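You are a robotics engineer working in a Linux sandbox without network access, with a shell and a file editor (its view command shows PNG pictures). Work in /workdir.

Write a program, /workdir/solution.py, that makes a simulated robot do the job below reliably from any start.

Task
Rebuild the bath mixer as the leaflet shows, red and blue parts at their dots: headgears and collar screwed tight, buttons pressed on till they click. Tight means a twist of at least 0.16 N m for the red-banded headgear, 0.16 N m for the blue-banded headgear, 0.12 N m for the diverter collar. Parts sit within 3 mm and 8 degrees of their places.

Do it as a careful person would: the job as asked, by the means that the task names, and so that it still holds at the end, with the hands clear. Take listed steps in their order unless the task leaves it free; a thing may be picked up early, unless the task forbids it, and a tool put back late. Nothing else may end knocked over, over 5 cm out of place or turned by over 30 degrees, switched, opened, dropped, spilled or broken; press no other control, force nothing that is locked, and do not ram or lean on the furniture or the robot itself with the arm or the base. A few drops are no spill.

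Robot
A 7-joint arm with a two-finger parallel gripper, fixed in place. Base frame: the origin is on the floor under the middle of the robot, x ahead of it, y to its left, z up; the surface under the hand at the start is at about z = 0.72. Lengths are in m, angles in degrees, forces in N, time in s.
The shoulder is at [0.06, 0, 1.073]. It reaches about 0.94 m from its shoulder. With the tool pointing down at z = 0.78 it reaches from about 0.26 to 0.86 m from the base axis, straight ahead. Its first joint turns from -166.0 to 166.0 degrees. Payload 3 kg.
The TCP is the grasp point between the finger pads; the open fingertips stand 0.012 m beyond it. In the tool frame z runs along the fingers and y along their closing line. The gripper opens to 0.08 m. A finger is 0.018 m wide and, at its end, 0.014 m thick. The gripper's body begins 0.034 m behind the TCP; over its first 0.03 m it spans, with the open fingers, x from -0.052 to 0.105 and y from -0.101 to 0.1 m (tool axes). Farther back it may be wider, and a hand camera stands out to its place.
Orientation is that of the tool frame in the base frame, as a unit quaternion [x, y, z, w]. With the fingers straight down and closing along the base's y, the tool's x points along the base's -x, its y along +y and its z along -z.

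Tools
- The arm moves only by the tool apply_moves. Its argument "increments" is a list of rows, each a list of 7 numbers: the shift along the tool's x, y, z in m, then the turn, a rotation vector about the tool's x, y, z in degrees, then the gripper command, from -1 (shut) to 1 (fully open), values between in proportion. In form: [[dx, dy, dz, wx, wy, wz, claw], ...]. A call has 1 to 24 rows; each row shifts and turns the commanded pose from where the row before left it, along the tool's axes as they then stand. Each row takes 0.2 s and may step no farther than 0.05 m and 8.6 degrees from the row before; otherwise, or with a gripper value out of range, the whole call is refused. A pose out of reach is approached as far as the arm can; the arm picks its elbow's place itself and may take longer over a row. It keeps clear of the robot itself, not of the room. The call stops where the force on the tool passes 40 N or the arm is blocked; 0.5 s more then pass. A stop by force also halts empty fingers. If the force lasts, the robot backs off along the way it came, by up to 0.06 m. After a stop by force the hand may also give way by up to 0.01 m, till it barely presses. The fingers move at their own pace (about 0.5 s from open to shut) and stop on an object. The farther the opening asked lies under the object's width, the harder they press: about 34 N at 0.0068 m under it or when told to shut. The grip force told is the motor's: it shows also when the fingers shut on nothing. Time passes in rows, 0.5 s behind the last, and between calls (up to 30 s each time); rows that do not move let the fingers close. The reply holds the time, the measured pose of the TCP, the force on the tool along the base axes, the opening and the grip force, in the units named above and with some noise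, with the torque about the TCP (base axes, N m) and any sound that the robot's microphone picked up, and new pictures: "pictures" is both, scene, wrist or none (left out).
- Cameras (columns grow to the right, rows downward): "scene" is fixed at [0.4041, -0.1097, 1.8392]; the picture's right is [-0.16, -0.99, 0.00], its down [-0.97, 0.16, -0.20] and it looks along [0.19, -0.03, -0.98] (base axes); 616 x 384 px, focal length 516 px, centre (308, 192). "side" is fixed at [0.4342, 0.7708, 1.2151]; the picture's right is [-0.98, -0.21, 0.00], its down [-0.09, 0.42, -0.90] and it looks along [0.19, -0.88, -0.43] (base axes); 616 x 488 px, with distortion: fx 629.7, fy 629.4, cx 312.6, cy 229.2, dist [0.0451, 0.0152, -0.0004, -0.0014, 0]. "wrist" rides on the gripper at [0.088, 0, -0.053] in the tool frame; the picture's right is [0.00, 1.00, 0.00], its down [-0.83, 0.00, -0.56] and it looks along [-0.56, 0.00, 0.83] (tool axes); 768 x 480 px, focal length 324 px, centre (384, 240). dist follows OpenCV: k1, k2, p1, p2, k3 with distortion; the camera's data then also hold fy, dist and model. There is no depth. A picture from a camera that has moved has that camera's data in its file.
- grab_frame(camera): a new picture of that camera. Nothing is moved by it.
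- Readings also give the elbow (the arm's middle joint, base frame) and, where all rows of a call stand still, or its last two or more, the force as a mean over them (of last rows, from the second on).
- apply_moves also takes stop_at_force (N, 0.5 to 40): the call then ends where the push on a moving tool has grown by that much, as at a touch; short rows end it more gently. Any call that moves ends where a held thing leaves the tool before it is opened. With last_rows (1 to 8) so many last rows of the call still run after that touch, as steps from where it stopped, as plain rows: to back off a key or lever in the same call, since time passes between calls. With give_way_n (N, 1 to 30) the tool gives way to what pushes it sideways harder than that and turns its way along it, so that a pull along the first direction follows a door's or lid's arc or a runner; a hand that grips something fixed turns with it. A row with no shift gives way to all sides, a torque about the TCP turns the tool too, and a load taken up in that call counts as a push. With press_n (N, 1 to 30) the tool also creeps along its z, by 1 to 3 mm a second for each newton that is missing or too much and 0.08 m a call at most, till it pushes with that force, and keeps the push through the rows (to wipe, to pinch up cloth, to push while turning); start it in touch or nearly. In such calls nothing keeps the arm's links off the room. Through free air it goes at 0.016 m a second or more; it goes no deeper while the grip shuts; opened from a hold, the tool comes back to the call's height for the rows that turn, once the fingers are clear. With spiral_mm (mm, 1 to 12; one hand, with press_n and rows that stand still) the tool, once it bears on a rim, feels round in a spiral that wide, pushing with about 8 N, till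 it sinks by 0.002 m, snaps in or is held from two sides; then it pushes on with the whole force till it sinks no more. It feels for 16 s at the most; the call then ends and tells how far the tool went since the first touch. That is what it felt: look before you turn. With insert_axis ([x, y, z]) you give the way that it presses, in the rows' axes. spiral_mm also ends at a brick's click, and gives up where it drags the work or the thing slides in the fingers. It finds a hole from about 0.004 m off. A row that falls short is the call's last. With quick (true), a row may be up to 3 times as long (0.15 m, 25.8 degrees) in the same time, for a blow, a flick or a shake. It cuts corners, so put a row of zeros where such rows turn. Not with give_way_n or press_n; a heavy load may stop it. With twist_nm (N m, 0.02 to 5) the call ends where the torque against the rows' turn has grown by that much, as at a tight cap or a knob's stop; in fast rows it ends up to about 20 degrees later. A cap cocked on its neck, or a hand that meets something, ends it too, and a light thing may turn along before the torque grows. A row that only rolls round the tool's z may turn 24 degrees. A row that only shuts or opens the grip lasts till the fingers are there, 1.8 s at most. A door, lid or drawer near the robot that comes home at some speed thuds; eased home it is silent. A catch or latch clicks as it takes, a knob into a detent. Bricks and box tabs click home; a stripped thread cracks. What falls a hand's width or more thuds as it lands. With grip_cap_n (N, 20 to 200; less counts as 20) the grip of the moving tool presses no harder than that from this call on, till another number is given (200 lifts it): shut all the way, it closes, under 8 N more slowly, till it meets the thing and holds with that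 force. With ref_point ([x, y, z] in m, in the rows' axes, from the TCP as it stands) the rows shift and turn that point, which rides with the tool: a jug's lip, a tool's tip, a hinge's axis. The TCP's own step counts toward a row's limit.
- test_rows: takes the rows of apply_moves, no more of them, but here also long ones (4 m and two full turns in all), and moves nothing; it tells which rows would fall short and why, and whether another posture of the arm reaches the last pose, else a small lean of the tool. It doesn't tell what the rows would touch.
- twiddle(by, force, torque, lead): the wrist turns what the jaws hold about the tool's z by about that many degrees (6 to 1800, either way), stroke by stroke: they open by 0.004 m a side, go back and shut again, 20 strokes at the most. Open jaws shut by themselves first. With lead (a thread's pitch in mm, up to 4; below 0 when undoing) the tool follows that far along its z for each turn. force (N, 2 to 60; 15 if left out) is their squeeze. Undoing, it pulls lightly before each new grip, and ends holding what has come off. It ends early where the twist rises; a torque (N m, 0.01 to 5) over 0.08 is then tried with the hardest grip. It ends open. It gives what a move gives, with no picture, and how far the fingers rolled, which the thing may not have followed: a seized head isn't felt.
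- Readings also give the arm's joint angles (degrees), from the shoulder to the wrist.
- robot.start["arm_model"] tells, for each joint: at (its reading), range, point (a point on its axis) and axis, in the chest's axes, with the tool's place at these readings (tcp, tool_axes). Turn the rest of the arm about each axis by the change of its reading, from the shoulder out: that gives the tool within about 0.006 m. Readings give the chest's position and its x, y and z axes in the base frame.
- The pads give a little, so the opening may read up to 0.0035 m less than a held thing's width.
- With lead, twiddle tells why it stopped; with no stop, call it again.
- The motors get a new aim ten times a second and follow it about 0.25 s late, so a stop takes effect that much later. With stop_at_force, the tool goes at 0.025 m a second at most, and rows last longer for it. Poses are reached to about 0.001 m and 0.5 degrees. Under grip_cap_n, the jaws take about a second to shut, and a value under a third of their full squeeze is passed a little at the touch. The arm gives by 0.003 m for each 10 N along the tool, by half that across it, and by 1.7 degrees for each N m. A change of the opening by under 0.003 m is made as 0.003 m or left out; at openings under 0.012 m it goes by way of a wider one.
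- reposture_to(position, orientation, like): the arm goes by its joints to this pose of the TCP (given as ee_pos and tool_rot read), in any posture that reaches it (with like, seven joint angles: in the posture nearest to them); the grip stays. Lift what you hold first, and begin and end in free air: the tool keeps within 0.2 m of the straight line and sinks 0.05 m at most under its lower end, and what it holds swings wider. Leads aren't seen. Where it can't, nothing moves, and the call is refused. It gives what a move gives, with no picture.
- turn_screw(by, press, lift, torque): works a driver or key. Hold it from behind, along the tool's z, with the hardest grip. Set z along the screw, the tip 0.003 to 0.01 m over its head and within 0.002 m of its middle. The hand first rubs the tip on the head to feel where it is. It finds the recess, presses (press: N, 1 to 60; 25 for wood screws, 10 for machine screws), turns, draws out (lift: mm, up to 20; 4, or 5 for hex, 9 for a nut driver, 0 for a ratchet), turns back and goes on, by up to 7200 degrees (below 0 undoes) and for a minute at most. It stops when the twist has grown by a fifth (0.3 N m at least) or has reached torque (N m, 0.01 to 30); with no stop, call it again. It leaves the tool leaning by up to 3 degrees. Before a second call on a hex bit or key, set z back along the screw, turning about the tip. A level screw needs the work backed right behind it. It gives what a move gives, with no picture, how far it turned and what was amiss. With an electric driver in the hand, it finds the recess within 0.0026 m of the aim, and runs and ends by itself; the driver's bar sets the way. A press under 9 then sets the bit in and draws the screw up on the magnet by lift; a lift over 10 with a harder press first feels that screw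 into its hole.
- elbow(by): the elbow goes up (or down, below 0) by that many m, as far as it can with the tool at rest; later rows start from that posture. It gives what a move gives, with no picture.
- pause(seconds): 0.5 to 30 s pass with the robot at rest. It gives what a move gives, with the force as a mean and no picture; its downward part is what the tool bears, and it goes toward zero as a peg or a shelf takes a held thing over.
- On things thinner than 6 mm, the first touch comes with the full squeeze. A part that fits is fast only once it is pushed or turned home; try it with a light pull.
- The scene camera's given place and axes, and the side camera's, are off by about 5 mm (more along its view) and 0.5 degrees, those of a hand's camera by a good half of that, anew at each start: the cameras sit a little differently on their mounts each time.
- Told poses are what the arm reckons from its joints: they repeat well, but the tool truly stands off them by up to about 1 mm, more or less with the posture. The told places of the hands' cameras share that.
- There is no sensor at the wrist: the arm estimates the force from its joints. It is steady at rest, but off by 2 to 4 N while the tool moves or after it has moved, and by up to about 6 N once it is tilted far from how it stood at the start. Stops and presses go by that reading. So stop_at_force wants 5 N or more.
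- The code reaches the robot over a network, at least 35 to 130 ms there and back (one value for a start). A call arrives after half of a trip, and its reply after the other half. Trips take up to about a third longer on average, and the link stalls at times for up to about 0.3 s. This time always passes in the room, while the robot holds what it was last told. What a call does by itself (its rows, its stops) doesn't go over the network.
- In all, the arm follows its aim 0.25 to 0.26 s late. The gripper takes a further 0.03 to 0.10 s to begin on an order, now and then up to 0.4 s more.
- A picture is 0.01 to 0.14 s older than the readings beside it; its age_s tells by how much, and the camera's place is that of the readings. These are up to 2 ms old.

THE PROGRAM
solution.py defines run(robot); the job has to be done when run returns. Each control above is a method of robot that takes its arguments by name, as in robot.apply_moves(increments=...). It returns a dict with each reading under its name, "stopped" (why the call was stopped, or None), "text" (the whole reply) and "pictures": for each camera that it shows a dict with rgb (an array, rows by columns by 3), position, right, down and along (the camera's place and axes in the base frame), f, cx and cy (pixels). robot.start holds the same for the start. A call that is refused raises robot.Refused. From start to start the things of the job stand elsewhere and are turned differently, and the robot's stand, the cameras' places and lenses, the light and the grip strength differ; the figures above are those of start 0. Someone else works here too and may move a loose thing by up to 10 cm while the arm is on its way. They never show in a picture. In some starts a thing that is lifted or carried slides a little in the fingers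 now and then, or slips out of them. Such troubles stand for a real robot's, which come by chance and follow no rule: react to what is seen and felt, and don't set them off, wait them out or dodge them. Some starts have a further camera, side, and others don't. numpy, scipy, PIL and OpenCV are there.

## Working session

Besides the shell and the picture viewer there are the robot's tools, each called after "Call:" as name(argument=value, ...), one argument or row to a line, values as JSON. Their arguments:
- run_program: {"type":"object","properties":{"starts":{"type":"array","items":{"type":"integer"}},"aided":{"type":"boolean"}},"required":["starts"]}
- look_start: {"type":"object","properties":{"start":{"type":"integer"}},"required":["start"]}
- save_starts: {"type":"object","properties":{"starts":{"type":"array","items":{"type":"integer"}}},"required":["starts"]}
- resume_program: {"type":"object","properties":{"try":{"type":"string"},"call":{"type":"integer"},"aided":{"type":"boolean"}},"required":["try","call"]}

Start 0 reads:
time_s: 0.0
ee_pos: [0.4527, 0.2819, 1.0385]
tool_rot: [0.0, 1.0, 0.0, 0.0]
wrist_force: [0.0, 0.1, 0.0]
torque: [-0.01, -0.01, -0.01]
width: 0.0801
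grip_force: 0.1
joint angles: [35.6, -8.8, 0.0, 133.7, 0.0, 55.1, 35.6]
elbow: [0.0871, 0.0201, 1.3979]
chest position: [0.0001, 0.0001, 1.0728]
chest axes: [[1.0, 0.0, 0.0], [0.0, 1.0, 0.0], [0.0, 0.0, 1.0]]
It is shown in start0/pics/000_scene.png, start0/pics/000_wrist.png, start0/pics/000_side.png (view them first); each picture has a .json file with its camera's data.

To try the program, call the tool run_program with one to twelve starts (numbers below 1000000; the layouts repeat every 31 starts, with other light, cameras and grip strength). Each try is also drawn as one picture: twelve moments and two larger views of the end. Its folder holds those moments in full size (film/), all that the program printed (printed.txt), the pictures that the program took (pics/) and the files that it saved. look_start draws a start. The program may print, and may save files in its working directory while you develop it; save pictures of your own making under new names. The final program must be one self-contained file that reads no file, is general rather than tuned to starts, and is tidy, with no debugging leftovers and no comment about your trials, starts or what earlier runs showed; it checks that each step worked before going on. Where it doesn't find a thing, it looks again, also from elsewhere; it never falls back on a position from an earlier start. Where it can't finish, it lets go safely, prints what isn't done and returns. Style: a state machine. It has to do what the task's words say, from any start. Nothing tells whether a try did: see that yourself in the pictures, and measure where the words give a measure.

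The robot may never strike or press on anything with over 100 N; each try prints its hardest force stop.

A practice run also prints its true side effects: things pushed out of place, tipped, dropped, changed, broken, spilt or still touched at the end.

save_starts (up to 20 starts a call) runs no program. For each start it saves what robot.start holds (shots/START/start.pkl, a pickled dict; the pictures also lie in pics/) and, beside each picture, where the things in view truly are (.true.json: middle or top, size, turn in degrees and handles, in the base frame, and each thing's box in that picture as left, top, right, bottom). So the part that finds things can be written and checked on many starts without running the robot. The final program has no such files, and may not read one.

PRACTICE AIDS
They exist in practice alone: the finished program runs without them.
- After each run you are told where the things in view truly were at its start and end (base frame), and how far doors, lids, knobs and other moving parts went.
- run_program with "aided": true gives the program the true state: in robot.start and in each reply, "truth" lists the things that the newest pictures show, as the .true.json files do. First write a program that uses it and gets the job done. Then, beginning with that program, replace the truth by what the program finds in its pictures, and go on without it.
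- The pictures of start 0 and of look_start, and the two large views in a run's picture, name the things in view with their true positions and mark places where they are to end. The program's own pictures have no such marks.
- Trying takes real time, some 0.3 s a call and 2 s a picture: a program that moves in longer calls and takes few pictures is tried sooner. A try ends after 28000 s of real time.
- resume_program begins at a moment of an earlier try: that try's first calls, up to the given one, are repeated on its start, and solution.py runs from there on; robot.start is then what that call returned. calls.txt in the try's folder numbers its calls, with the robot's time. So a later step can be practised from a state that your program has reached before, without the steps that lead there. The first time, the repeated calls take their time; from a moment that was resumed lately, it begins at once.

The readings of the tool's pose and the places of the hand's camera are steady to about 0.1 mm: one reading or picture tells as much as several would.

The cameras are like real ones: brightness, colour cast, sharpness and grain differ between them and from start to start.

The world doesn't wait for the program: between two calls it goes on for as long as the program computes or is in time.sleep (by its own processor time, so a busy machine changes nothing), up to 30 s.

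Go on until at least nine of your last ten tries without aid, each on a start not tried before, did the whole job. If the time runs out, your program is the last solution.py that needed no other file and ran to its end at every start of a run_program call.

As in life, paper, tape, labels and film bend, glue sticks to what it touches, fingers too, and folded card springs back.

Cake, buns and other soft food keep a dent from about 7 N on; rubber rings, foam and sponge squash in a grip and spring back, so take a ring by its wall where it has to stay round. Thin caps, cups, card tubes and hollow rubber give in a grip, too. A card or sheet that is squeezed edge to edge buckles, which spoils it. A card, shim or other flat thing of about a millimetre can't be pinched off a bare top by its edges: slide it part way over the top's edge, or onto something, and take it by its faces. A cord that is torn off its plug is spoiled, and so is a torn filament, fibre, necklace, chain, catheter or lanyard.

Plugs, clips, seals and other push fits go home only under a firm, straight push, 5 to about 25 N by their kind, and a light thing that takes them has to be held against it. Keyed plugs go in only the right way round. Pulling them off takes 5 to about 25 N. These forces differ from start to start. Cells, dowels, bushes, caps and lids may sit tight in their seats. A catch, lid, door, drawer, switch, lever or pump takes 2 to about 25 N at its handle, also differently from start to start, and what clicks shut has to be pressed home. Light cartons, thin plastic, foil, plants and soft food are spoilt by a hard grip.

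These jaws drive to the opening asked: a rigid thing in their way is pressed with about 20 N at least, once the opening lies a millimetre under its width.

```bash
cd /workdir; ls -laR . | head -50; cat start0/pics/*.json; nproc; free -g; python3 -c "import cv2, numpy, scipy; print(cv2.__version__, numpy.__version__, scipy.__version__)"; pip list 2>/dev/null
```

```text
.:
total 16
drwxr-xr-x  4 agent agent 4096 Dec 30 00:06 .
drwxr-xr-x 22 root  root  4096 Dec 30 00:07 ..
drwxr-xr-x  2 agent agent 4096 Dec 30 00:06 pics
drwxr-xr-x  3 agent agent 4096 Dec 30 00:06 start0

./pics:
total 8
drwxr-xr-x 2 agent agent 4096 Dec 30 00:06 .
drwxr-xr-x 4 agent agent 4096 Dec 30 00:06 ..

./start0:
total 12
drwxr-xr-x 3 agent agent 4096 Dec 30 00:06 .
drwxr-xr-x 4 agent agent 4096 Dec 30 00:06 ..
drwxr-xr-x 2 agent agent 4096 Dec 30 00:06 pics

./start0/pics:
total 1436
drwxr-xr-x 2 agent agent   4096 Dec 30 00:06 .
drwxr-xr-x 3 agent agent   4096 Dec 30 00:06 ..
-rw-r--r-- 1 agent agent    200 Jan  1  1970 000_scene.json
-rw-r--r-- 1 agent agent 422208 Jan  1  1970 000_scene.png
-rw-r--r-- 1 agent agent    277 Jan  1  1970 000_side.json
-rw-r--r-- 1 agent agent 436401 Jan  1  1970 000_side.png
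-rw-r--r-- 1 agent agent    194 Jan  1  1970 000_wrist.json
-rw-r--r-- 1 agent agent 582993 Jan  1  1970 000_wrist.png
{"position": [0.4041, -0.1097, 1.8392], "right": [-0.1638, -0.9865, 0.0], "down": [-0.9672, 0.1606, -0.1969], "along": [0.1942, -0.0322, -0.9804], "f": 516.5, "cx": 308.0, "cy": 192.0, "age_s": 0.061}{"position": [0.4342, 0.7708, 1.2151], "right": [-0.9769, -0.2138, 0.0], "down": [-0.0911, 0.4162, -0.9047], "along": [0.1934, -0.8838, -0.4261], "f": 629.7, "cx": 312.6, "cy": 229.2, "fy": 629.4, "dist": [0.0451, 0.0152, -0.0004, -0.0014, 0], "model": "radial", "age_s": 0.09}{"position": [0.3651, 0.2817, 1.091], "right": [0.0004, 1.0, 0.0013], "down": [0.8269, -0.0011, 0.5623], "along": [0.5623, 0.0009, -0.8269], "f": 324.5, "cx": 384.0, "cy": 240.0, "age_s": 0.046}2
               total        used        free      shared  buff/cache   available
Mem:               3           0           3           0           0           3
Swap:              0           0           0
4.12.0 2.3.5 1.16.1
```

View /workdir/start0/pics/000_scene.png

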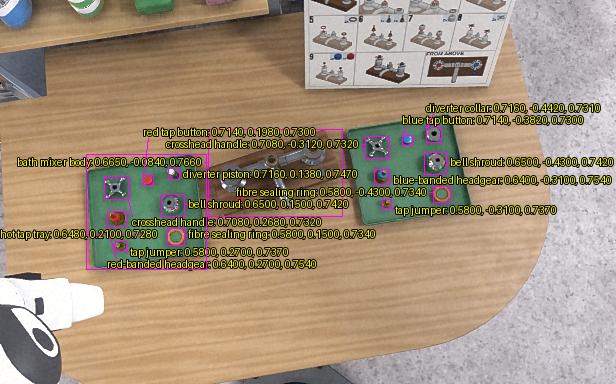

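View /workdir/start0/pics/000_wrist.png

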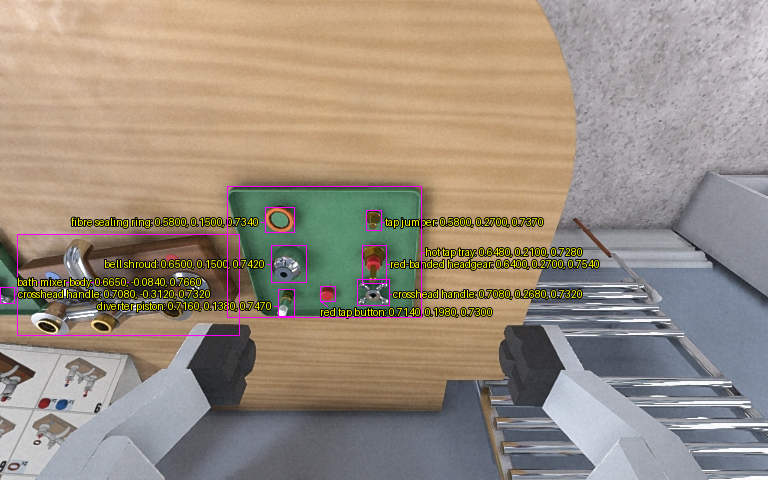

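View /workdir/start0/pics/000_side.png

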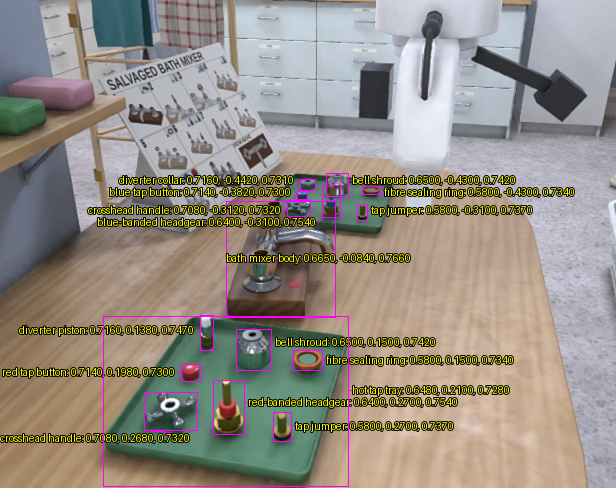

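Call:
save_starts(
  starts=[0,1,2,3,4,5,6,7,8,9,10,11,12,13,14,15,16,17,18,19],
)

```text
shots/0: start.pkl, pics/000_scene.true.json, pics/000_wrist.true.json, pics/000_side.true.json
shots/1: start.pkl, pics/000_scene.true.json, pics/000_wrist.true.json, pics/000_side.true.json
shots/2: start.pkl, pics/000_scene.true.json, pics/000_wrist.true.json, pics/000_side.true.json
shots/3: start.pkl, pics/000_scene.true.json, pics/000_wrist.true.json, pics/000_side.true.json
shots/4: start.pkl, pics/000_scene.true.json, pics/000_wrist.true.json, pics/000_side.true.json
shots/5: start.pkl, pics/000_scene.true.json, pics/000_wrist.true.json, pics/000_side.true.json
shots/6: start.pkl, pics/000_scene.true.json, pics/000_wrist.true.json, pics/000_side.true.json
shots/7: start.pkl, pics/000_scene.true.json, pics/000_wrist.true.json, pics/000_side.true.json
shots/8: start.pkl, pics/000_scene.true.json, pics/000_wrist.true.json, pics/000_side.true.json
shots/9: start.pkl, pics/000_scene.true.json, pics/000_wrist.true.json, pics/000_side.true.json
shots/10: start.pkl, pics/000_scene.true.json, pics/000_wrist.true.json, pics/000_side.true.json
shots/11: start.pkl, pics/000_scene.true.json, pics/000_wrist.true.json, pics/000_side.true.json
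shots/12: start.pkl, pics/000_scene.true.json, pics/000_wrist.true.json, pics/000_side.true.json
shots/13: start.pkl, pics/000_scene.true.json, pics/000_wrist.true.json, pics/000_side.true.json
shots/14: start.pkl, pics/000_scene.true.json, pics/000_wrist.true.json, pics/000_side.true.json
shots/15: start.pkl, pics/000_scene.true.json, pics/000_wrist.true.json, pics/000_side.true.json
shots/16: start.pkl, pics/000_scene.true.json, pics/000_wrist.true.json, pics/000_side.true.json
shots/17: start.pkl, pics/000_scene.true.json, pics/000_wrist.true.json, pics/000_side.true.json
shots/18: start.pkl, pics/000_scene.true.json, pics/000_wrist.true.json, pics/000_side.true.json
shots/19: start.pkl, pics/000_scene.true.json, pics/000_wrist.true.json, pics/000_side.true.json
```

Call:
look_start(
  start=1,
)

```text
time_s: 0.0
ee_pos: [0.1993, 0.4065, 1.0115]
tool_rot: [-0.003, 1.0, 0.0, 0.0]
wrist_force: [0.0, 0.0, 0.0]
torque: [0.01, 0.0, 0.0]
width: 0.0802
grip_force: 0.1
joint angles: [70.9, -15.8, 0.2, 145.4, 0.0, 50.5, 70.8]
elbow: [0.0572, -0.0061, 1.4]
chest position: [-0.0001, -0.0, 1.0729]
chest axes: [[1.0, -0.0002, 0.0], [0.0002, 1.0, 0.0], [0.0, 0.0, 1.0]]
pictures: runs/002_start1/pics/000_scene.png, runs/002_start1/pics/000_wrist.png, runs/002_start1/pics/000_side.png
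```

```bash
cd /workdir; ls shots/0 shots/0/pics; cat shots/0/pics/000_scene.true.json | python3 -m json.tool --compact; echo; cat shots/0/pics/000_side.true.json; python3 -c "
import pickle
d=pickle.load(open('shots/0/start.pkl','rb'))
for k,v in d.items():
    if k=='pictures':
        for c,p in v.items(): print(c,{a:(b.shape if a=='rgb' else b) for a,b in p.items()})
    else: print(k,v)
"
```

```text
shots/0:
pics
start.pkl

shots/0/pics:
000_scene.json
000_scene.png
000_scene.true.json
000_side.json
000_side.png
000_side.true.json
000_wrist.json
000_wrist.png
000_wrist.true.json
{"time_s":0.0,"things":[{"name":"bath mixer body","centre":[0.665,-0.084,0.766],"size":[0.27,0.151,0.092],"yaw":-80.0,"tilt":0,"foot_top_z":[0.72,0.812],"box":[208,129,342,216]},{"name":"tap jumper","centre":[0.58,0.27,0.737],"size":[0.019,0.019,0.027],"yaw":-90.0,"tilt":0,"foot_top_z":[0.724,0.751],"box":[115,241,126,251]},{"name":"fibre sealing ring","centre":[0.58,0.15,0.734],"size":[0.035,0.035,0.005],"yaw":-90.0,"tilt":0,"foot_top_z":[0.732,0.737],"box":[167,228,184,245]},{"name":"bell shroud","centre":[0.65,0.15,0.742],"size":[0.044,0.044,0.037],"yaw":-90.0,"tilt":0,"foot_top_z":[0.724,0.761],"box":[161,194,184,216]},{"name":"crosshead handle","centre":[0.708,0.268,0.732],"size":[0.059,0.059,0.016],"yaw":-45.0,"tilt":0,"foot_top_z":[0.724,0.74],"box":[104,176,128,199]},{"name":"tap jumper","centre":[0.58,-0.31,0.737],"size":[0.019,0.019,0.027],"yaw":-90.0,"tilt":0,"foot_top_z":[0.724,0.751],"box":[382,199,391,208]},{"name":"fibre sealing ring","centre":[0.58,-0.43,0.734],"size":[0.035,0.035,0.005],"yaw":-90.0,"tilt":0,"foot_top_z":[0.732,0.737],"box":[433,186,450,202]},{"name":"bell shroud","centre":[0.65,-0.43,0.742],"size":[0.044,0.044,0.037],"yaw":-90.0,"tilt":0,"foot_top_z":[0.724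,0.761],"box":[424,152,446,174]},{"name":"crosshead handle","centre":[0.708,-0.312,0.732],"size":[0.059,0.059,0.016],"yaw":-45.0,"tilt":0,"foot_top_z":[0.724,0.74],"box":[365,136,389,158]},{"name":"diverter piston","centre":[0.716,0.138,0.747],"size":[0.016,0.016,0.046],"yaw":-90.0,"tilt":0,"foot_top_z":[0.724,0.77],"box":[168,168,179,179]},{"name":"red-banded headgear","centre":[0.64,0.27,0.754],"size":[0.033,0.033,0.06],"yaw":-90.0,"tilt":0,"foot_top_z":[0.724,0.784],"box":[107,211,126,226]},{"name":"red tap button","centre":[0.714,0.198,0.73],"size":[0.02,0.02,0.012],"yaw":-90.0,"tilt":0,"foot_top_z":[0.724,0.736],"box":[143,175,153,185]},{"name":"blue-banded headgear","centre":[0.64,-0.31,0.754],"size":[0.033,0.033,0.06],"yaw":-90.0,"tilt":0,"foot_top_z":[0.724,0.784],"box":[374,169,389,184]},{"name":"blue tap button","centre":[0.714,-0.382,0.73],"size":[0.02,0.02,0.012],"yaw":-90.0,"tilt":0,"foot_top_z":[0.724,0.736],"box":[402,135,412,145]},{"name":"diverter collar","centre":[0.716,-0.442,0.731],"size":[0.032,0.032,0.014],"yaw":-90.0,"tilt":0,"foot_top_z":[0.724,0.738],"box":[426,127,441,142]},{"name":"hot tap tray","centre":[0.648,0.21,0.728],"size":[0.24,0.22,0.016],"yaw":-90.0,"tilt":0,"foot_top_z":[0.72,0.736],"box":[86,154,206,269]}]}

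{"time_s": 0.0, "things": [{"name": "bath mixer body", "centre": [0.665, -0.084, 0.766], "size": [0.27, 0.151, 0.092], "yaw": -80.0, "tilt": 0, "foot_top_z": [0.72, 0.812], "box": [226, 201, 335, 317]}, {"name": "tap jumper", "centre": [0.58, 0.27, 0.737], "size": [0.019, 0.019, 0.027], "yaw": -90.0, "tilt": 0, "foot_top_z": [0.724, 0.751], "box": [273, 412, 291, 441]}, {"name": "fibre sealing ring", "centre": [0.58, 0.15, 0.734], "size": [0.035, 0.035, 0.005], "yaw": -90.0, "tilt": 0, "foot_top_z": [0.732, 0.737], "box": [293, 350, 322, 370]}, {"name": "bell shroud", "centre": [0.65, 0.15, 0.742], "size": [0.044, 0.044, 0.037], "yaw": -90.0, "tilt": 0, "foot_top_z": [0.724, 0.761], "box": [236, 329, 271, 370]}, {"name": "crosshead handle", "centre": [0.708, 0.268, 0.732], "size": [0.059, 0.059, 0.016], "yaw": -45.0, "tilt": 0, "foot_top_z": [0.724, 0.74], "box": [144, 392, 197, 430]}, {"name": "tap jumper", "centre": [0.58, -0.31, 0.737], "size": [0.019, 0.019, 0.027], "yaw": -90.0, "tilt": 0, "foot_top_z": [0.724, 0.751], "box": [357, 204, 367, 220]}, {"name": "fibre sealing ring", "centre": [0.58, -0.43, 0.734], "size": [0.035, 0.035, 0.005], "yaw": -90.0, "tilt": 0, "foot_top_z": [0.732, 0.737], "box": [362, 186, 380, 194]}, {"name": "bell shroud", "centre": [0.65, -0.43, 0.742], "size": [0.044, 0.044, 0.037], "yaw": -90.0, "tilt": 0, "foot_top_z": [0.724, 0.761], "box": [326, 173, 348, 196]}, {"name": "crosshead handle", "centre": [0.708, -0.312, 0.732], "size": [0.059, 0.059, 0.016], "yaw": -45.0, "tilt": 0, "foot_top_z": [0.724, 0.74], "box": [287, 200, 310, 216]}, {"name": "diverter piston", "centre": [0.716, 0.138, 0.747], "size": [0.016, 0.016, 0.046], "yaw": -90.0, "tilt": 0, "foot_top_z": [0.724, 0.77], "box": [200, 315, 213, 350]}, {"name": "red-banded headgear",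 "centre": [0.64, 0.27, 0.754], "size": [0.033, 0.033, 0.06], "yaw": -90.0, "tilt": 0, "foot_top_z": [0.724, 0.784], "box": [213, 380, 244, 434]}, {"name": "red tap button", "centre": [0.714, 0.198, 0.73], "size": [0.02, 0.02, 0.012], "yaw": -90.0, "tilt": 0, "foot_top_z": [0.724, 0.736], "box": [181, 364, 200, 381]}, {"name": "blue-banded headgear", "centre": [0.64, -0.31, 0.754], "size": [0.033, 0.033, 0.06], "yaw": -90.0, "tilt": 0, "foot_top_z": [0.724, 0.784], "box": [322, 185, 340, 217]}, {"name": "blue tap button", "centre": [0.714, -0.382, 0.73], "size": [0.02, 0.02, 0.012], "yaw": -90.0, "tilt": 0, "foot_top_z": [0.724, 0.736], "box": [297, 191, 307, 199]}, {"name": "diverter collar", "centre": [0.716, -0.442, 0.731], "size": [0.032, 0.032, 0.014], "yaw": -90.0, "tilt": 0, "foot_top_z": [0.724, 0.738], "box": [300, 179, 315, 190]}, {"name": "hot tap tray", "centre": [0.648, 0.21, 0.728], "size": [0.24, 0.22, 0.016], "yaw": -90.0, "tilt": 0, "foot_top_z": [0.72, 0.736], "box": [103, 316, 348, 486]}]}stopped None
text time_s: 0.0
ee_pos: [0.4527, 0.2819, 1.0385]
tool_rot: [0.0, 1.0, 0.0, 0.0]
wrist_force: [0.0, 0.1, 0.0]
torque: [-0.01, -0.01, -0.01]
width: 0.0801
grip_force: 0.1
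joint angles: [35.6, -8.8, 0.0, 133.7, 0.0, 55.1, 35.6]
elbow: [0.0871, 0.0201, 1.3979]
chest position: [0.0001, 0.0001, 1.0728]
chest axes: [[1.0, 0.0, 0.0], [0.0, 1.0, 0.0], [0.0, 0.0, 1.0]]
time_s 0.0
ee_pos [0.4527, 0.2819, 1.0385]
tool_rot [0.0, 1.0, 0.0, 0.0]
wrist_force [0.0, 0.1, 0.0]
torque [-0.01, -0.01, -0.01]
width 0.0801
grip_force 0.1
joint angles [35.6, -8.8, 0.0, 133.7, 0.0, 55.1, 35.6]
elbow [0.0871, 0.0201, 1.3979]
chest position [0.0001, 0.0001, 1.0728]
chest axes [[1.0, 0.0, 0.0], [0.0, 1.0, 0.0], [0.0, 0.0, 1.0]]
scene {'position': array([ 0.4041, -0.1097,  1.8392]), 'right': array([-0.1638, -0.9865,  0.    ]), 'down': array([-0.9672,  0.1606, -0.1969]), 'along': array([ 0.1942, -0.0322, -0.9804]), 'f': 516.5, 'cx': 308.0, 'cy': 192.0, 'age_s': 0.061, 'rgb': (384, 616, 3)}
wrist {'position': array([0.3651, 0.2817, 1.091 ]), 'right': array([4.0e-04, 1.0e+00, 1.3e-03]), 'down': array([ 0.8269, -0.0011,  0.5623]), 'along': array([ 0.5623,  0.0009, -0.8269]), 'f': 324.5, 'cx': 384.0, 'cy': 240.0, 'age_s': 0.046, 'rgb': (480, 768, 3)}
side {'position': array([0.4342, 0.7708, 1.2151]), 'right': array([-0.9769, -0.2138,  0.    ]), 'down': array([-0.0911,  0.4162, -0.9047]), 'along': array([ 0.1934, -0.8838, -0.4261]), 'f': 629.7, 'cx': 312.6, 'cy': 229.2, 'fy': 629.4, 'dist': array([ 0.0451,  0.0152, -0.0004, -0.0014,  0.    ]), 'model': 'radial', 'age_s': 0.09, 'rgb': (488, 616, 3)}
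arm_model {'at': [35.62, -8.76, 0.05, 133.7, 0.04, 55.06, 35.63], 'range': [[-164.0, 164.0], [-99.0, 99.0], [-164.0, 164.0], [6.0, 174.0], [-164.0, 164.0], [-33.0, 179.0], [-209.0, 119.0]], 'point': [[0.06, 0.0, 0.0], [0.06, 0.0, 0.0], [0.0209, -0.028, 0.3123], [0.0871, 0.0195, 0.3249], [0.3813, 0.2306, 0.1726], [0.3813, 0.2306, 0.1726], [0.4528, 0.2819, 0.0656]], 'axis': [[0.0, 0.0, 1.0], [-0.5824, 0.8129, 0.0], [-0.1238, -0.0887, 0.9883], [-0.5831, 0.8124, -0.0001], [0.6661, 0.4779, -0.5727], [-0.5827, 0.8127, 0.0004], [-0.0002, 0.0004, -1.0]], 'slides': [False, False, False, False, False, False, False], 'tcp': [0.4527, 0.282, -0.0344], 'tool_axes': [[-1.0, -0.0001, 0.0002], [-0.0001, 1.0, 0.0004], [-0.0002, 0.0004, -1.0]]}
```

View /workdir/runs/002_start1/pics/000_scene.png

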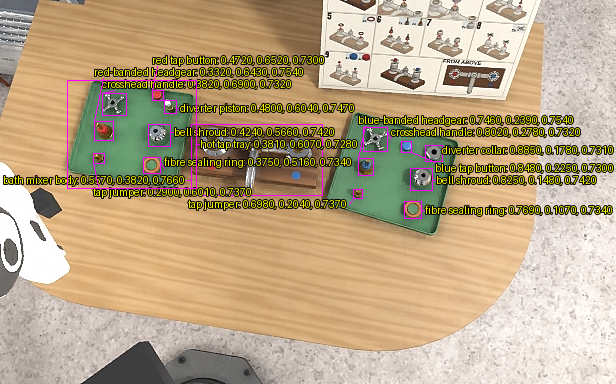

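Call:
save_starts(
  starts=[20,21,22,23,24,25,26,27,28,29,30],
)

```text
shots/20: start.pkl, pics/000_scene.true.json, pics/000_wrist.true.json, pics/000_side.true.json
shots/21: start.pkl, pics/000_scene.true.json, pics/000_wrist.true.json, pics/000_side.true.json
shots/22: start.pkl, pics/000_scene.true.json, pics/000_wrist.true.json, pics/000_side.true.json
shots/23: start.pkl, pics/000_scene.true.json, pics/000_wrist.true.json, pics/000_side.true.json
shots/24: start.pkl, pics/000_scene.true.json, pics/000_wrist.true.json, pics/000_side.true.json
shots/25: start.pkl, pics/000_scene.true.json, pics/000_wrist.true.json, pics/000_side.true.json
shots/26: start.pkl, pics/000_scene.true.json, pics/000_wrist.true.json, pics/000_side.true.json
shots/27: start.pkl, pics/000_scene.true.json, pics/000_wrist.true.json, pics/000_side.true.json
shots/28: start.pkl, pics/000_scene.true.json, pics/000_wrist.true.json, pics/000_side.true.json
shots/29: start.pkl, pics/000_scene.true.json, pics/000_wrist.true.json, pics/000_side.true.json
shots/30: start.pkl, pics/000_scene.true.json, pics/000_wrist.true.json, pics/000_side.true.json
```

```bash
cd /workdir; mkdir -p dev tmp; cat > dev/mont.py <<'E'
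import cv2, numpy as np, sys
def mont(ims, cols):
    h=max(i.shape[0] for i in ims); w=max(i.shape[1] for i in ims)
    rows=(len(ims)+cols-1)//cols
    o=np.zeros((rows*h,cols*w,3),np.uint8)
    for k,i in enumerate(ims):
        o[k//cols*h:k//cols*h+i.shape[0],k%cols*w:k%cols*w+i.shape[1]]=i
    return o
E
python3 -c "
import sys; sys.path.insert(0,'dev')
from mont import *
ims=[cv2.imread(f'shots/{s}/pics/000_scene.png') for s in range(0,12)]
cv2.imwrite('tmp/m0.png',mont(ims,3))
"
```

```text
(no output)
```

View /workdir/tmp/m0.png

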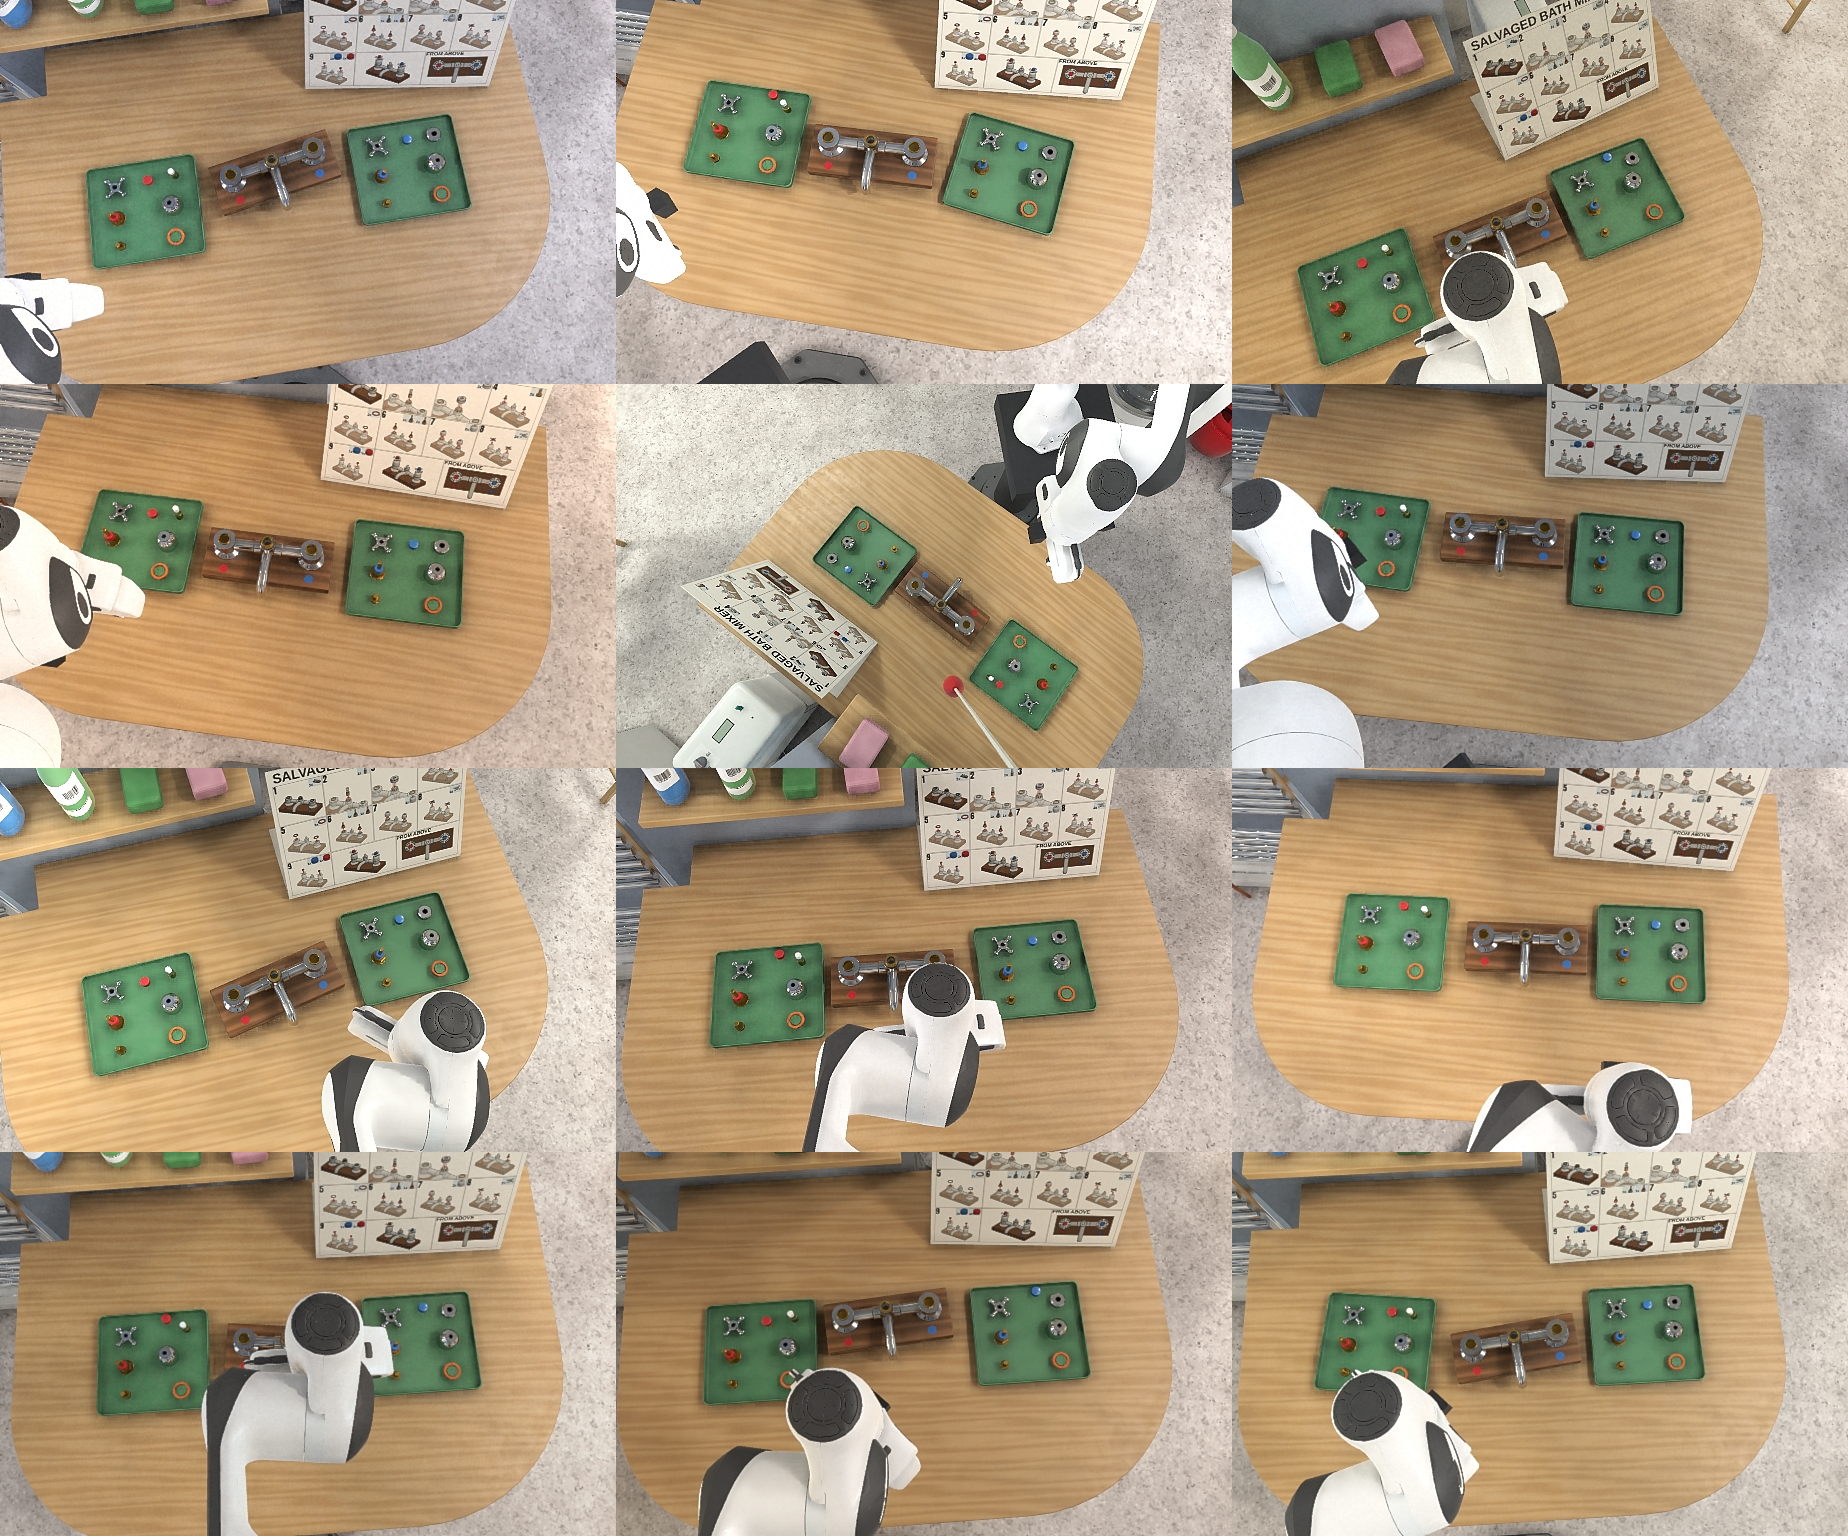

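```bash
cd /workdir; python3 -c "
import sys; sys.path.insert(0,'dev')
from mont import *
ims=[cv2.imread(f'shots/{s}/pics/000_scene.png') for s in range(12,31)]
cv2.imwrite('tmp/m1.png',mont(ims[:12],3))
cv2.imwrite('tmp/m2.png',mont(ims[12:],3))
import json,pickle
for s in range(31):
    d=pickle.load(open(f'shots/{s}/start.pkl','rb'))
    T={}
    for c in ['scene','wrist','side']:
        try: t=json.load(open(f'shots/{s}/pics/000_{c}.true.json'))['things']
        except: continue
        for x in t: T[(x['name'],tuple(x['centre']))]=x
    b=[x for x in T.values() if x['name']=='bath mixer body'][0]
    r=[np.hypot(*x['centre'][:2]) for x in T.values()]
    print(s,d['ee_pos'],d['tool_rot'],'sh',d['arm_model']['point'][0],d['chest position'][2],'body',b['centre'],b['yaw'],'r',round(min(r),3),round(max(r),3),len(T), d['pictures']['scene']['position'], d['pictures']['wrist']['f'],list(d['pictures']))
"
```

```text
0 [0.4527, 0.2819, 1.0385] [0.0, 1.0, 0.0, 0.0] sh [0.06, 0.0, 0.0] 1.0728 body [0.665, -0.084, 0.766] -80.0 r 0.599 0.841 16 [ 0.4041 -0.1097  1.8392] 324.5 ['scene', 'wrist', 'side']
1 [0.1993, 0.4065, 1.0115] [-0.003, 1.0, 0.0, 0.0] sh [0.06, 0.0, 0.0] 1.0729 body [0.557, 0.382, 0.766] -43.0 r 0.638 0.903 16 [0.4508 0.0295 1.8256] 324.5 ['scene', 'wrist', 'side']
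2 [0.4413, -0.0341, 1.0499] [0.0, 1.0, 0.0, 0.0] sh [0.06, 0.0, 0.0] 1.0731 body [0.635, -0.096, 0.766] -89.0 r 0.599 0.841 15 [ 0.3287 -0.0452  1.8385] 324.5 ['scene', 'wrist', 'side']
3 [0.4228, 0.2089, 0.9835] [0.0, 1.0, 0.0, 0.0] sh [0.06, 0.0, 0.0] 1.073 body [0.614, -0.027, 0.766] -90.0 r 0.614 0.816 16 [ 0.2248 -0.1706  1.7841] 324.5 ['scene', 'wrist', 'side']
4 [0.2223, 0.4485, 1.0823] [0.0, 1.0, -0.001, -0.001] sh [0.06, 0.0, 0.0] 1.0729 body [0.427, 0.505, 0.766] -46.0 r 0.65 0.866 15 [0.507  0.6296 1.8572] 324.5 ['scene', 'wrist', 'side']
5 [0.2045, 0.5134, 1.0257] [0.0, 1.0, 0.0, 0.0] sh [0.06, 0.0, 0.0] 1.0728 body [0.489, 0.5, 0.766] -43.0 r 0.664 0.845 16 [0.292  0.1283 1.8048] 324.5 ['scene', 'wrist', 'side']
6 [0.4515, 0.1775, 0.9917] [-0.001, 1.0, -0.001, 0.0] sh [0.06, 0.0, 0.0] 1.0731 body [0.485, 0.44, 0.766] -35.0 r 0.655 0.86 16 [0.2707 0.2488 1.8273] 324.5 ['scene', 'wrist', 'side']
7 [0.4232, -0.1799, 0.9807] [0.0, 1.0, 0.0, 0.0] sh [0.06, 0.0, 0.0] 1.0728 body [0.633, -0.113, 0.766] -92.0 r 0.589 0.869 16 [ 0.2273 -0.1467  1.799 ] 324.5 ['scene', 'wrist', 'side']
8 [0.3296, -0.1929, 1.0568] [-0.001, 1.0, -0.002, -0.002] sh [0.06, 0.0, 0.0] 1.073 body [0.624, -0.044, 0.766] -89.0 r 0.614 0.816 15 [ 0.3381 -0.1026  1.8254] 324.5 ['scene', 'wrist', 'side']
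9 [0.5382, -0.088, 1.0596] [0.0, 1.0, 0.0, 0.001] sh [0.06, 0.0, 0.0] 1.0729 body [0.626, -0.031, 0.766] -97.0 r 0.614 0.816 16 [ 0.3932 -0.0584  1.8492] 324.5 ['scene', 'wrist', 'side']
10 [0.3981, 0.2778, 1.067] [0.0, 1.0, 0.0, 0.0] sh [0.06, 0.0, 0.0] 1.073 body [0.595, 0.426, 0.766] -41.0 r 0.638 0.911 15 [0.4059 0.164  1.8353] 324.5 ['scene', 'wrist', 'side']
11 [0.2735, 0.411, 1.0547] [0.0, 1.0, 0.0, 0.0] sh [0.06, 0.0, 0.0] 1.073 body [0.493, 0.44, 0.766] -38.0 r 0.661 0.86 16 [0.3363 0.2465 1.8479] 324.5 ['scene', 'wrist', 'side']
12 [0.4037, 0.2329, 1.0778] [0.0, 1.0, 0.0, 0.0] sh [0.06, 0.0, 0.0] 1.073 body [0.517, 0.491, 0.766] -49.0 r 0.661 0.863 15 [0.5147 0.2601 1.8743] 324.5 ['scene', 'wrist', 'side']
13 [0.3642, 0.3208, 1.0193] [0.0, 1.0, 0.0, 0.0] sh [0.06, 0.0, 0.0] 1.0732 body [0.504, 0.478, 0.766] -41.0 r 0.661 0.86 15 [0.3293 0.1872 1.846 ] 324.5 ['scene', 'wrist', 'side']
14 [0.2125, 0.5043, 1.0302] [0.0, 1.0, 0.0, 0.0] sh [0.06, 0.0, 0.0] 1.073 body [0.546, 0.486, 0.766] -44.0 r 0.661 0.86 16 [0.3571 0.2167 1.8376] 324.5 ['scene', 'wrist', 'side']
15 [0.4734, 0.106, 1.0108] [0.0, 1.0, 0.0, 0.0] sh [0.06, 0.0, 0.0] 1.073 body [0.684, 0.008, 0.766] -96.0 r 0.617 0.823 16 [0.2661 0.0906 1.8088] 324.5 ['scene', 'wrist', 'side']
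16 [0.406, 0.0471, 1.0529] [0.0, 1.0, 0.0, 0.001] sh [0.06, 0.0, 0.0] 1.073 body [0.614, 0.015, 0.766] -98.0 r 0.614 0.798 15 [ 0.1441 -0.0753  2.0951] 324.5 ['scene', 'wrist', 'side']
17 [0.4847, -0.0253, 0.999] [0.0, 1.0, 0.0, 0.0] sh [0.06, 0.0, 0.0] 1.0731 body [0.704, -0.075, 0.766] -91.0 r 0.696 0.928 16 [ 0.3412 -0.0587  1.8203] 324.5 ['scene', 'wrist', 'side']
18 [0.484, -0.0325, 1.0013] [0.0, 1.0, 0.0, 0.0] sh [0.06, 0.0, 0.0] 1.073 body [0.654, -0.065, 0.766] -89.0 r 0.599 0.841 16 [ 0.3794 -0.0085  1.8315] 324.5 ['scene', 'wrist', 'side']
19 [0.4316, 0.2217, 0.9818] [0.0, 1.0, 0.0, 0.0] sh [0.06, 0.0, 0.0] 1.073 body [0.414, 0.525, 0.766] -50.0 r 0.65 0.866 16 [0.3012 0.2321 1.8183] 324.5 ['scene', 'wrist', 'side']
20 [0.4935, 0.217, 1.0799] [0.0, 1.0, 0.0, 0.001] sh [0.06, 0.0, 0.0] 1.0731 body [0.609, -0.036, 0.766] -90.0 r 0.61 0.816 16 [ 0.3691 -0.2508  1.8307] 324.5 ['scene', 'wrist', 'side']
21 [0.4109, 0.3578, 1.0023] [0.0, 1.0, 0.0, 0.0] sh [0.06, 0.0, 0.0] 1.0731 body [0.49, 0.458, 0.766] -46.0 r 0.661 0.852 16 [0.4423 0.2046 1.8304] 324.5 ['scene', 'wrist', 'side']
22 [0.4084, 0.0173, 1.0272] [0.0, 1.0, 0.0, 0.0] sh [0.06, 0.0, 0.0] 1.0731 body [0.609, -0.048, 0.766] -90.0 r 0.611 0.816 15 [ 0.2816 -0.4552  2.1183] 324.5 ['scene', 'wrist', 'side']
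23 [0.415, 0.3764, 0.9853] [0.0, 1.0, 0.001, 0.001] sh [0.06, 0.0, 0.0] 1.0728 body [0.456, 0.491, 0.766] -37.0 r 0.664 0.847 16 [0.3096 0.197  1.806 ] 324.5 ['scene', 'wrist', 'side']
24 [0.4245, 0.2693, 1.0307] [0.001, 1.0, 0.001, 0.001] sh [0.06, 0.0, 0.0] 1.0729 body [0.648, -0.033, 0.766] -80.0 r 0.614 0.816 16 [ 0.2596 -0.1533  1.7725] 324.5 ['scene', 'wrist', 'side']
25 [0.3874, 0.4046, 1.0303] [0.0, 1.0, 0.0, 0.0] sh [0.06, 0.0, 0.0] 1.073 body [0.503, 0.453, 0.766] -48.0 r 0.661 0.86 16 [0.1016 0.1354 2.1173] 324.5 ['scene', 'wrist', 'side']
26 [0.4321, 0.2206, 1.0551] [-0.001, 1.0, 0.0, 0.0] sh [0.06, 0.0, 0.0] 1.0729 body [0.608, -0.065, 0.766] -88.0 r 0.604 0.838 16 [ 0.3303 -0.2064  1.8456] 324.5 ['scene', 'wrist', 'side']
27 [0.4144, 0.0961, 1.0824] [-0.002, 1.0, -0.002, -0.001] sh [0.06, 0.0, 0.0] 1.073 body [0.516, 0.484, 0.766] -36.0 r 0.661 0.86 15 [0.2854 0.1475 1.8317] 324.5 ['scene', 'wrist', 'side']
28 [0.4819, 0.0561, 0.9872] [0.0, 1.0, 0.0, 0.001] sh [0.06, 0.0, 0.0] 1.073 body [0.652, -0.018, 0.766] -91.0 r 0.614 0.816 16 [ 0.2438 -0.0071  1.8109] 324.5 ['scene', 'wrist', 'side']
29 [0.4688, -0.1227, 1.0379] [0.0, 1.0, 0.0, -0.001] sh [0.06, 0.0, 0.0] 1.0731 body [0.67, -0.031, 0.766] -88.0 r 0.624 0.816 16 [ 0.2883 -0.1112  1.8351] 324.5 ['scene', 'wrist', 'side']
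30 [0.4163, 0.0302, 1.0178] [-0.001, 1.0, 0.0, 0.0] sh [0.06, 0.0, 0.0] 1.0731 body [0.562, 0.444, 0.766] -39.0 r 0.647 0.884 15 [0.2979 0.1246 1.8495] 324.5 ['scene', 'wrist', 'side']
```

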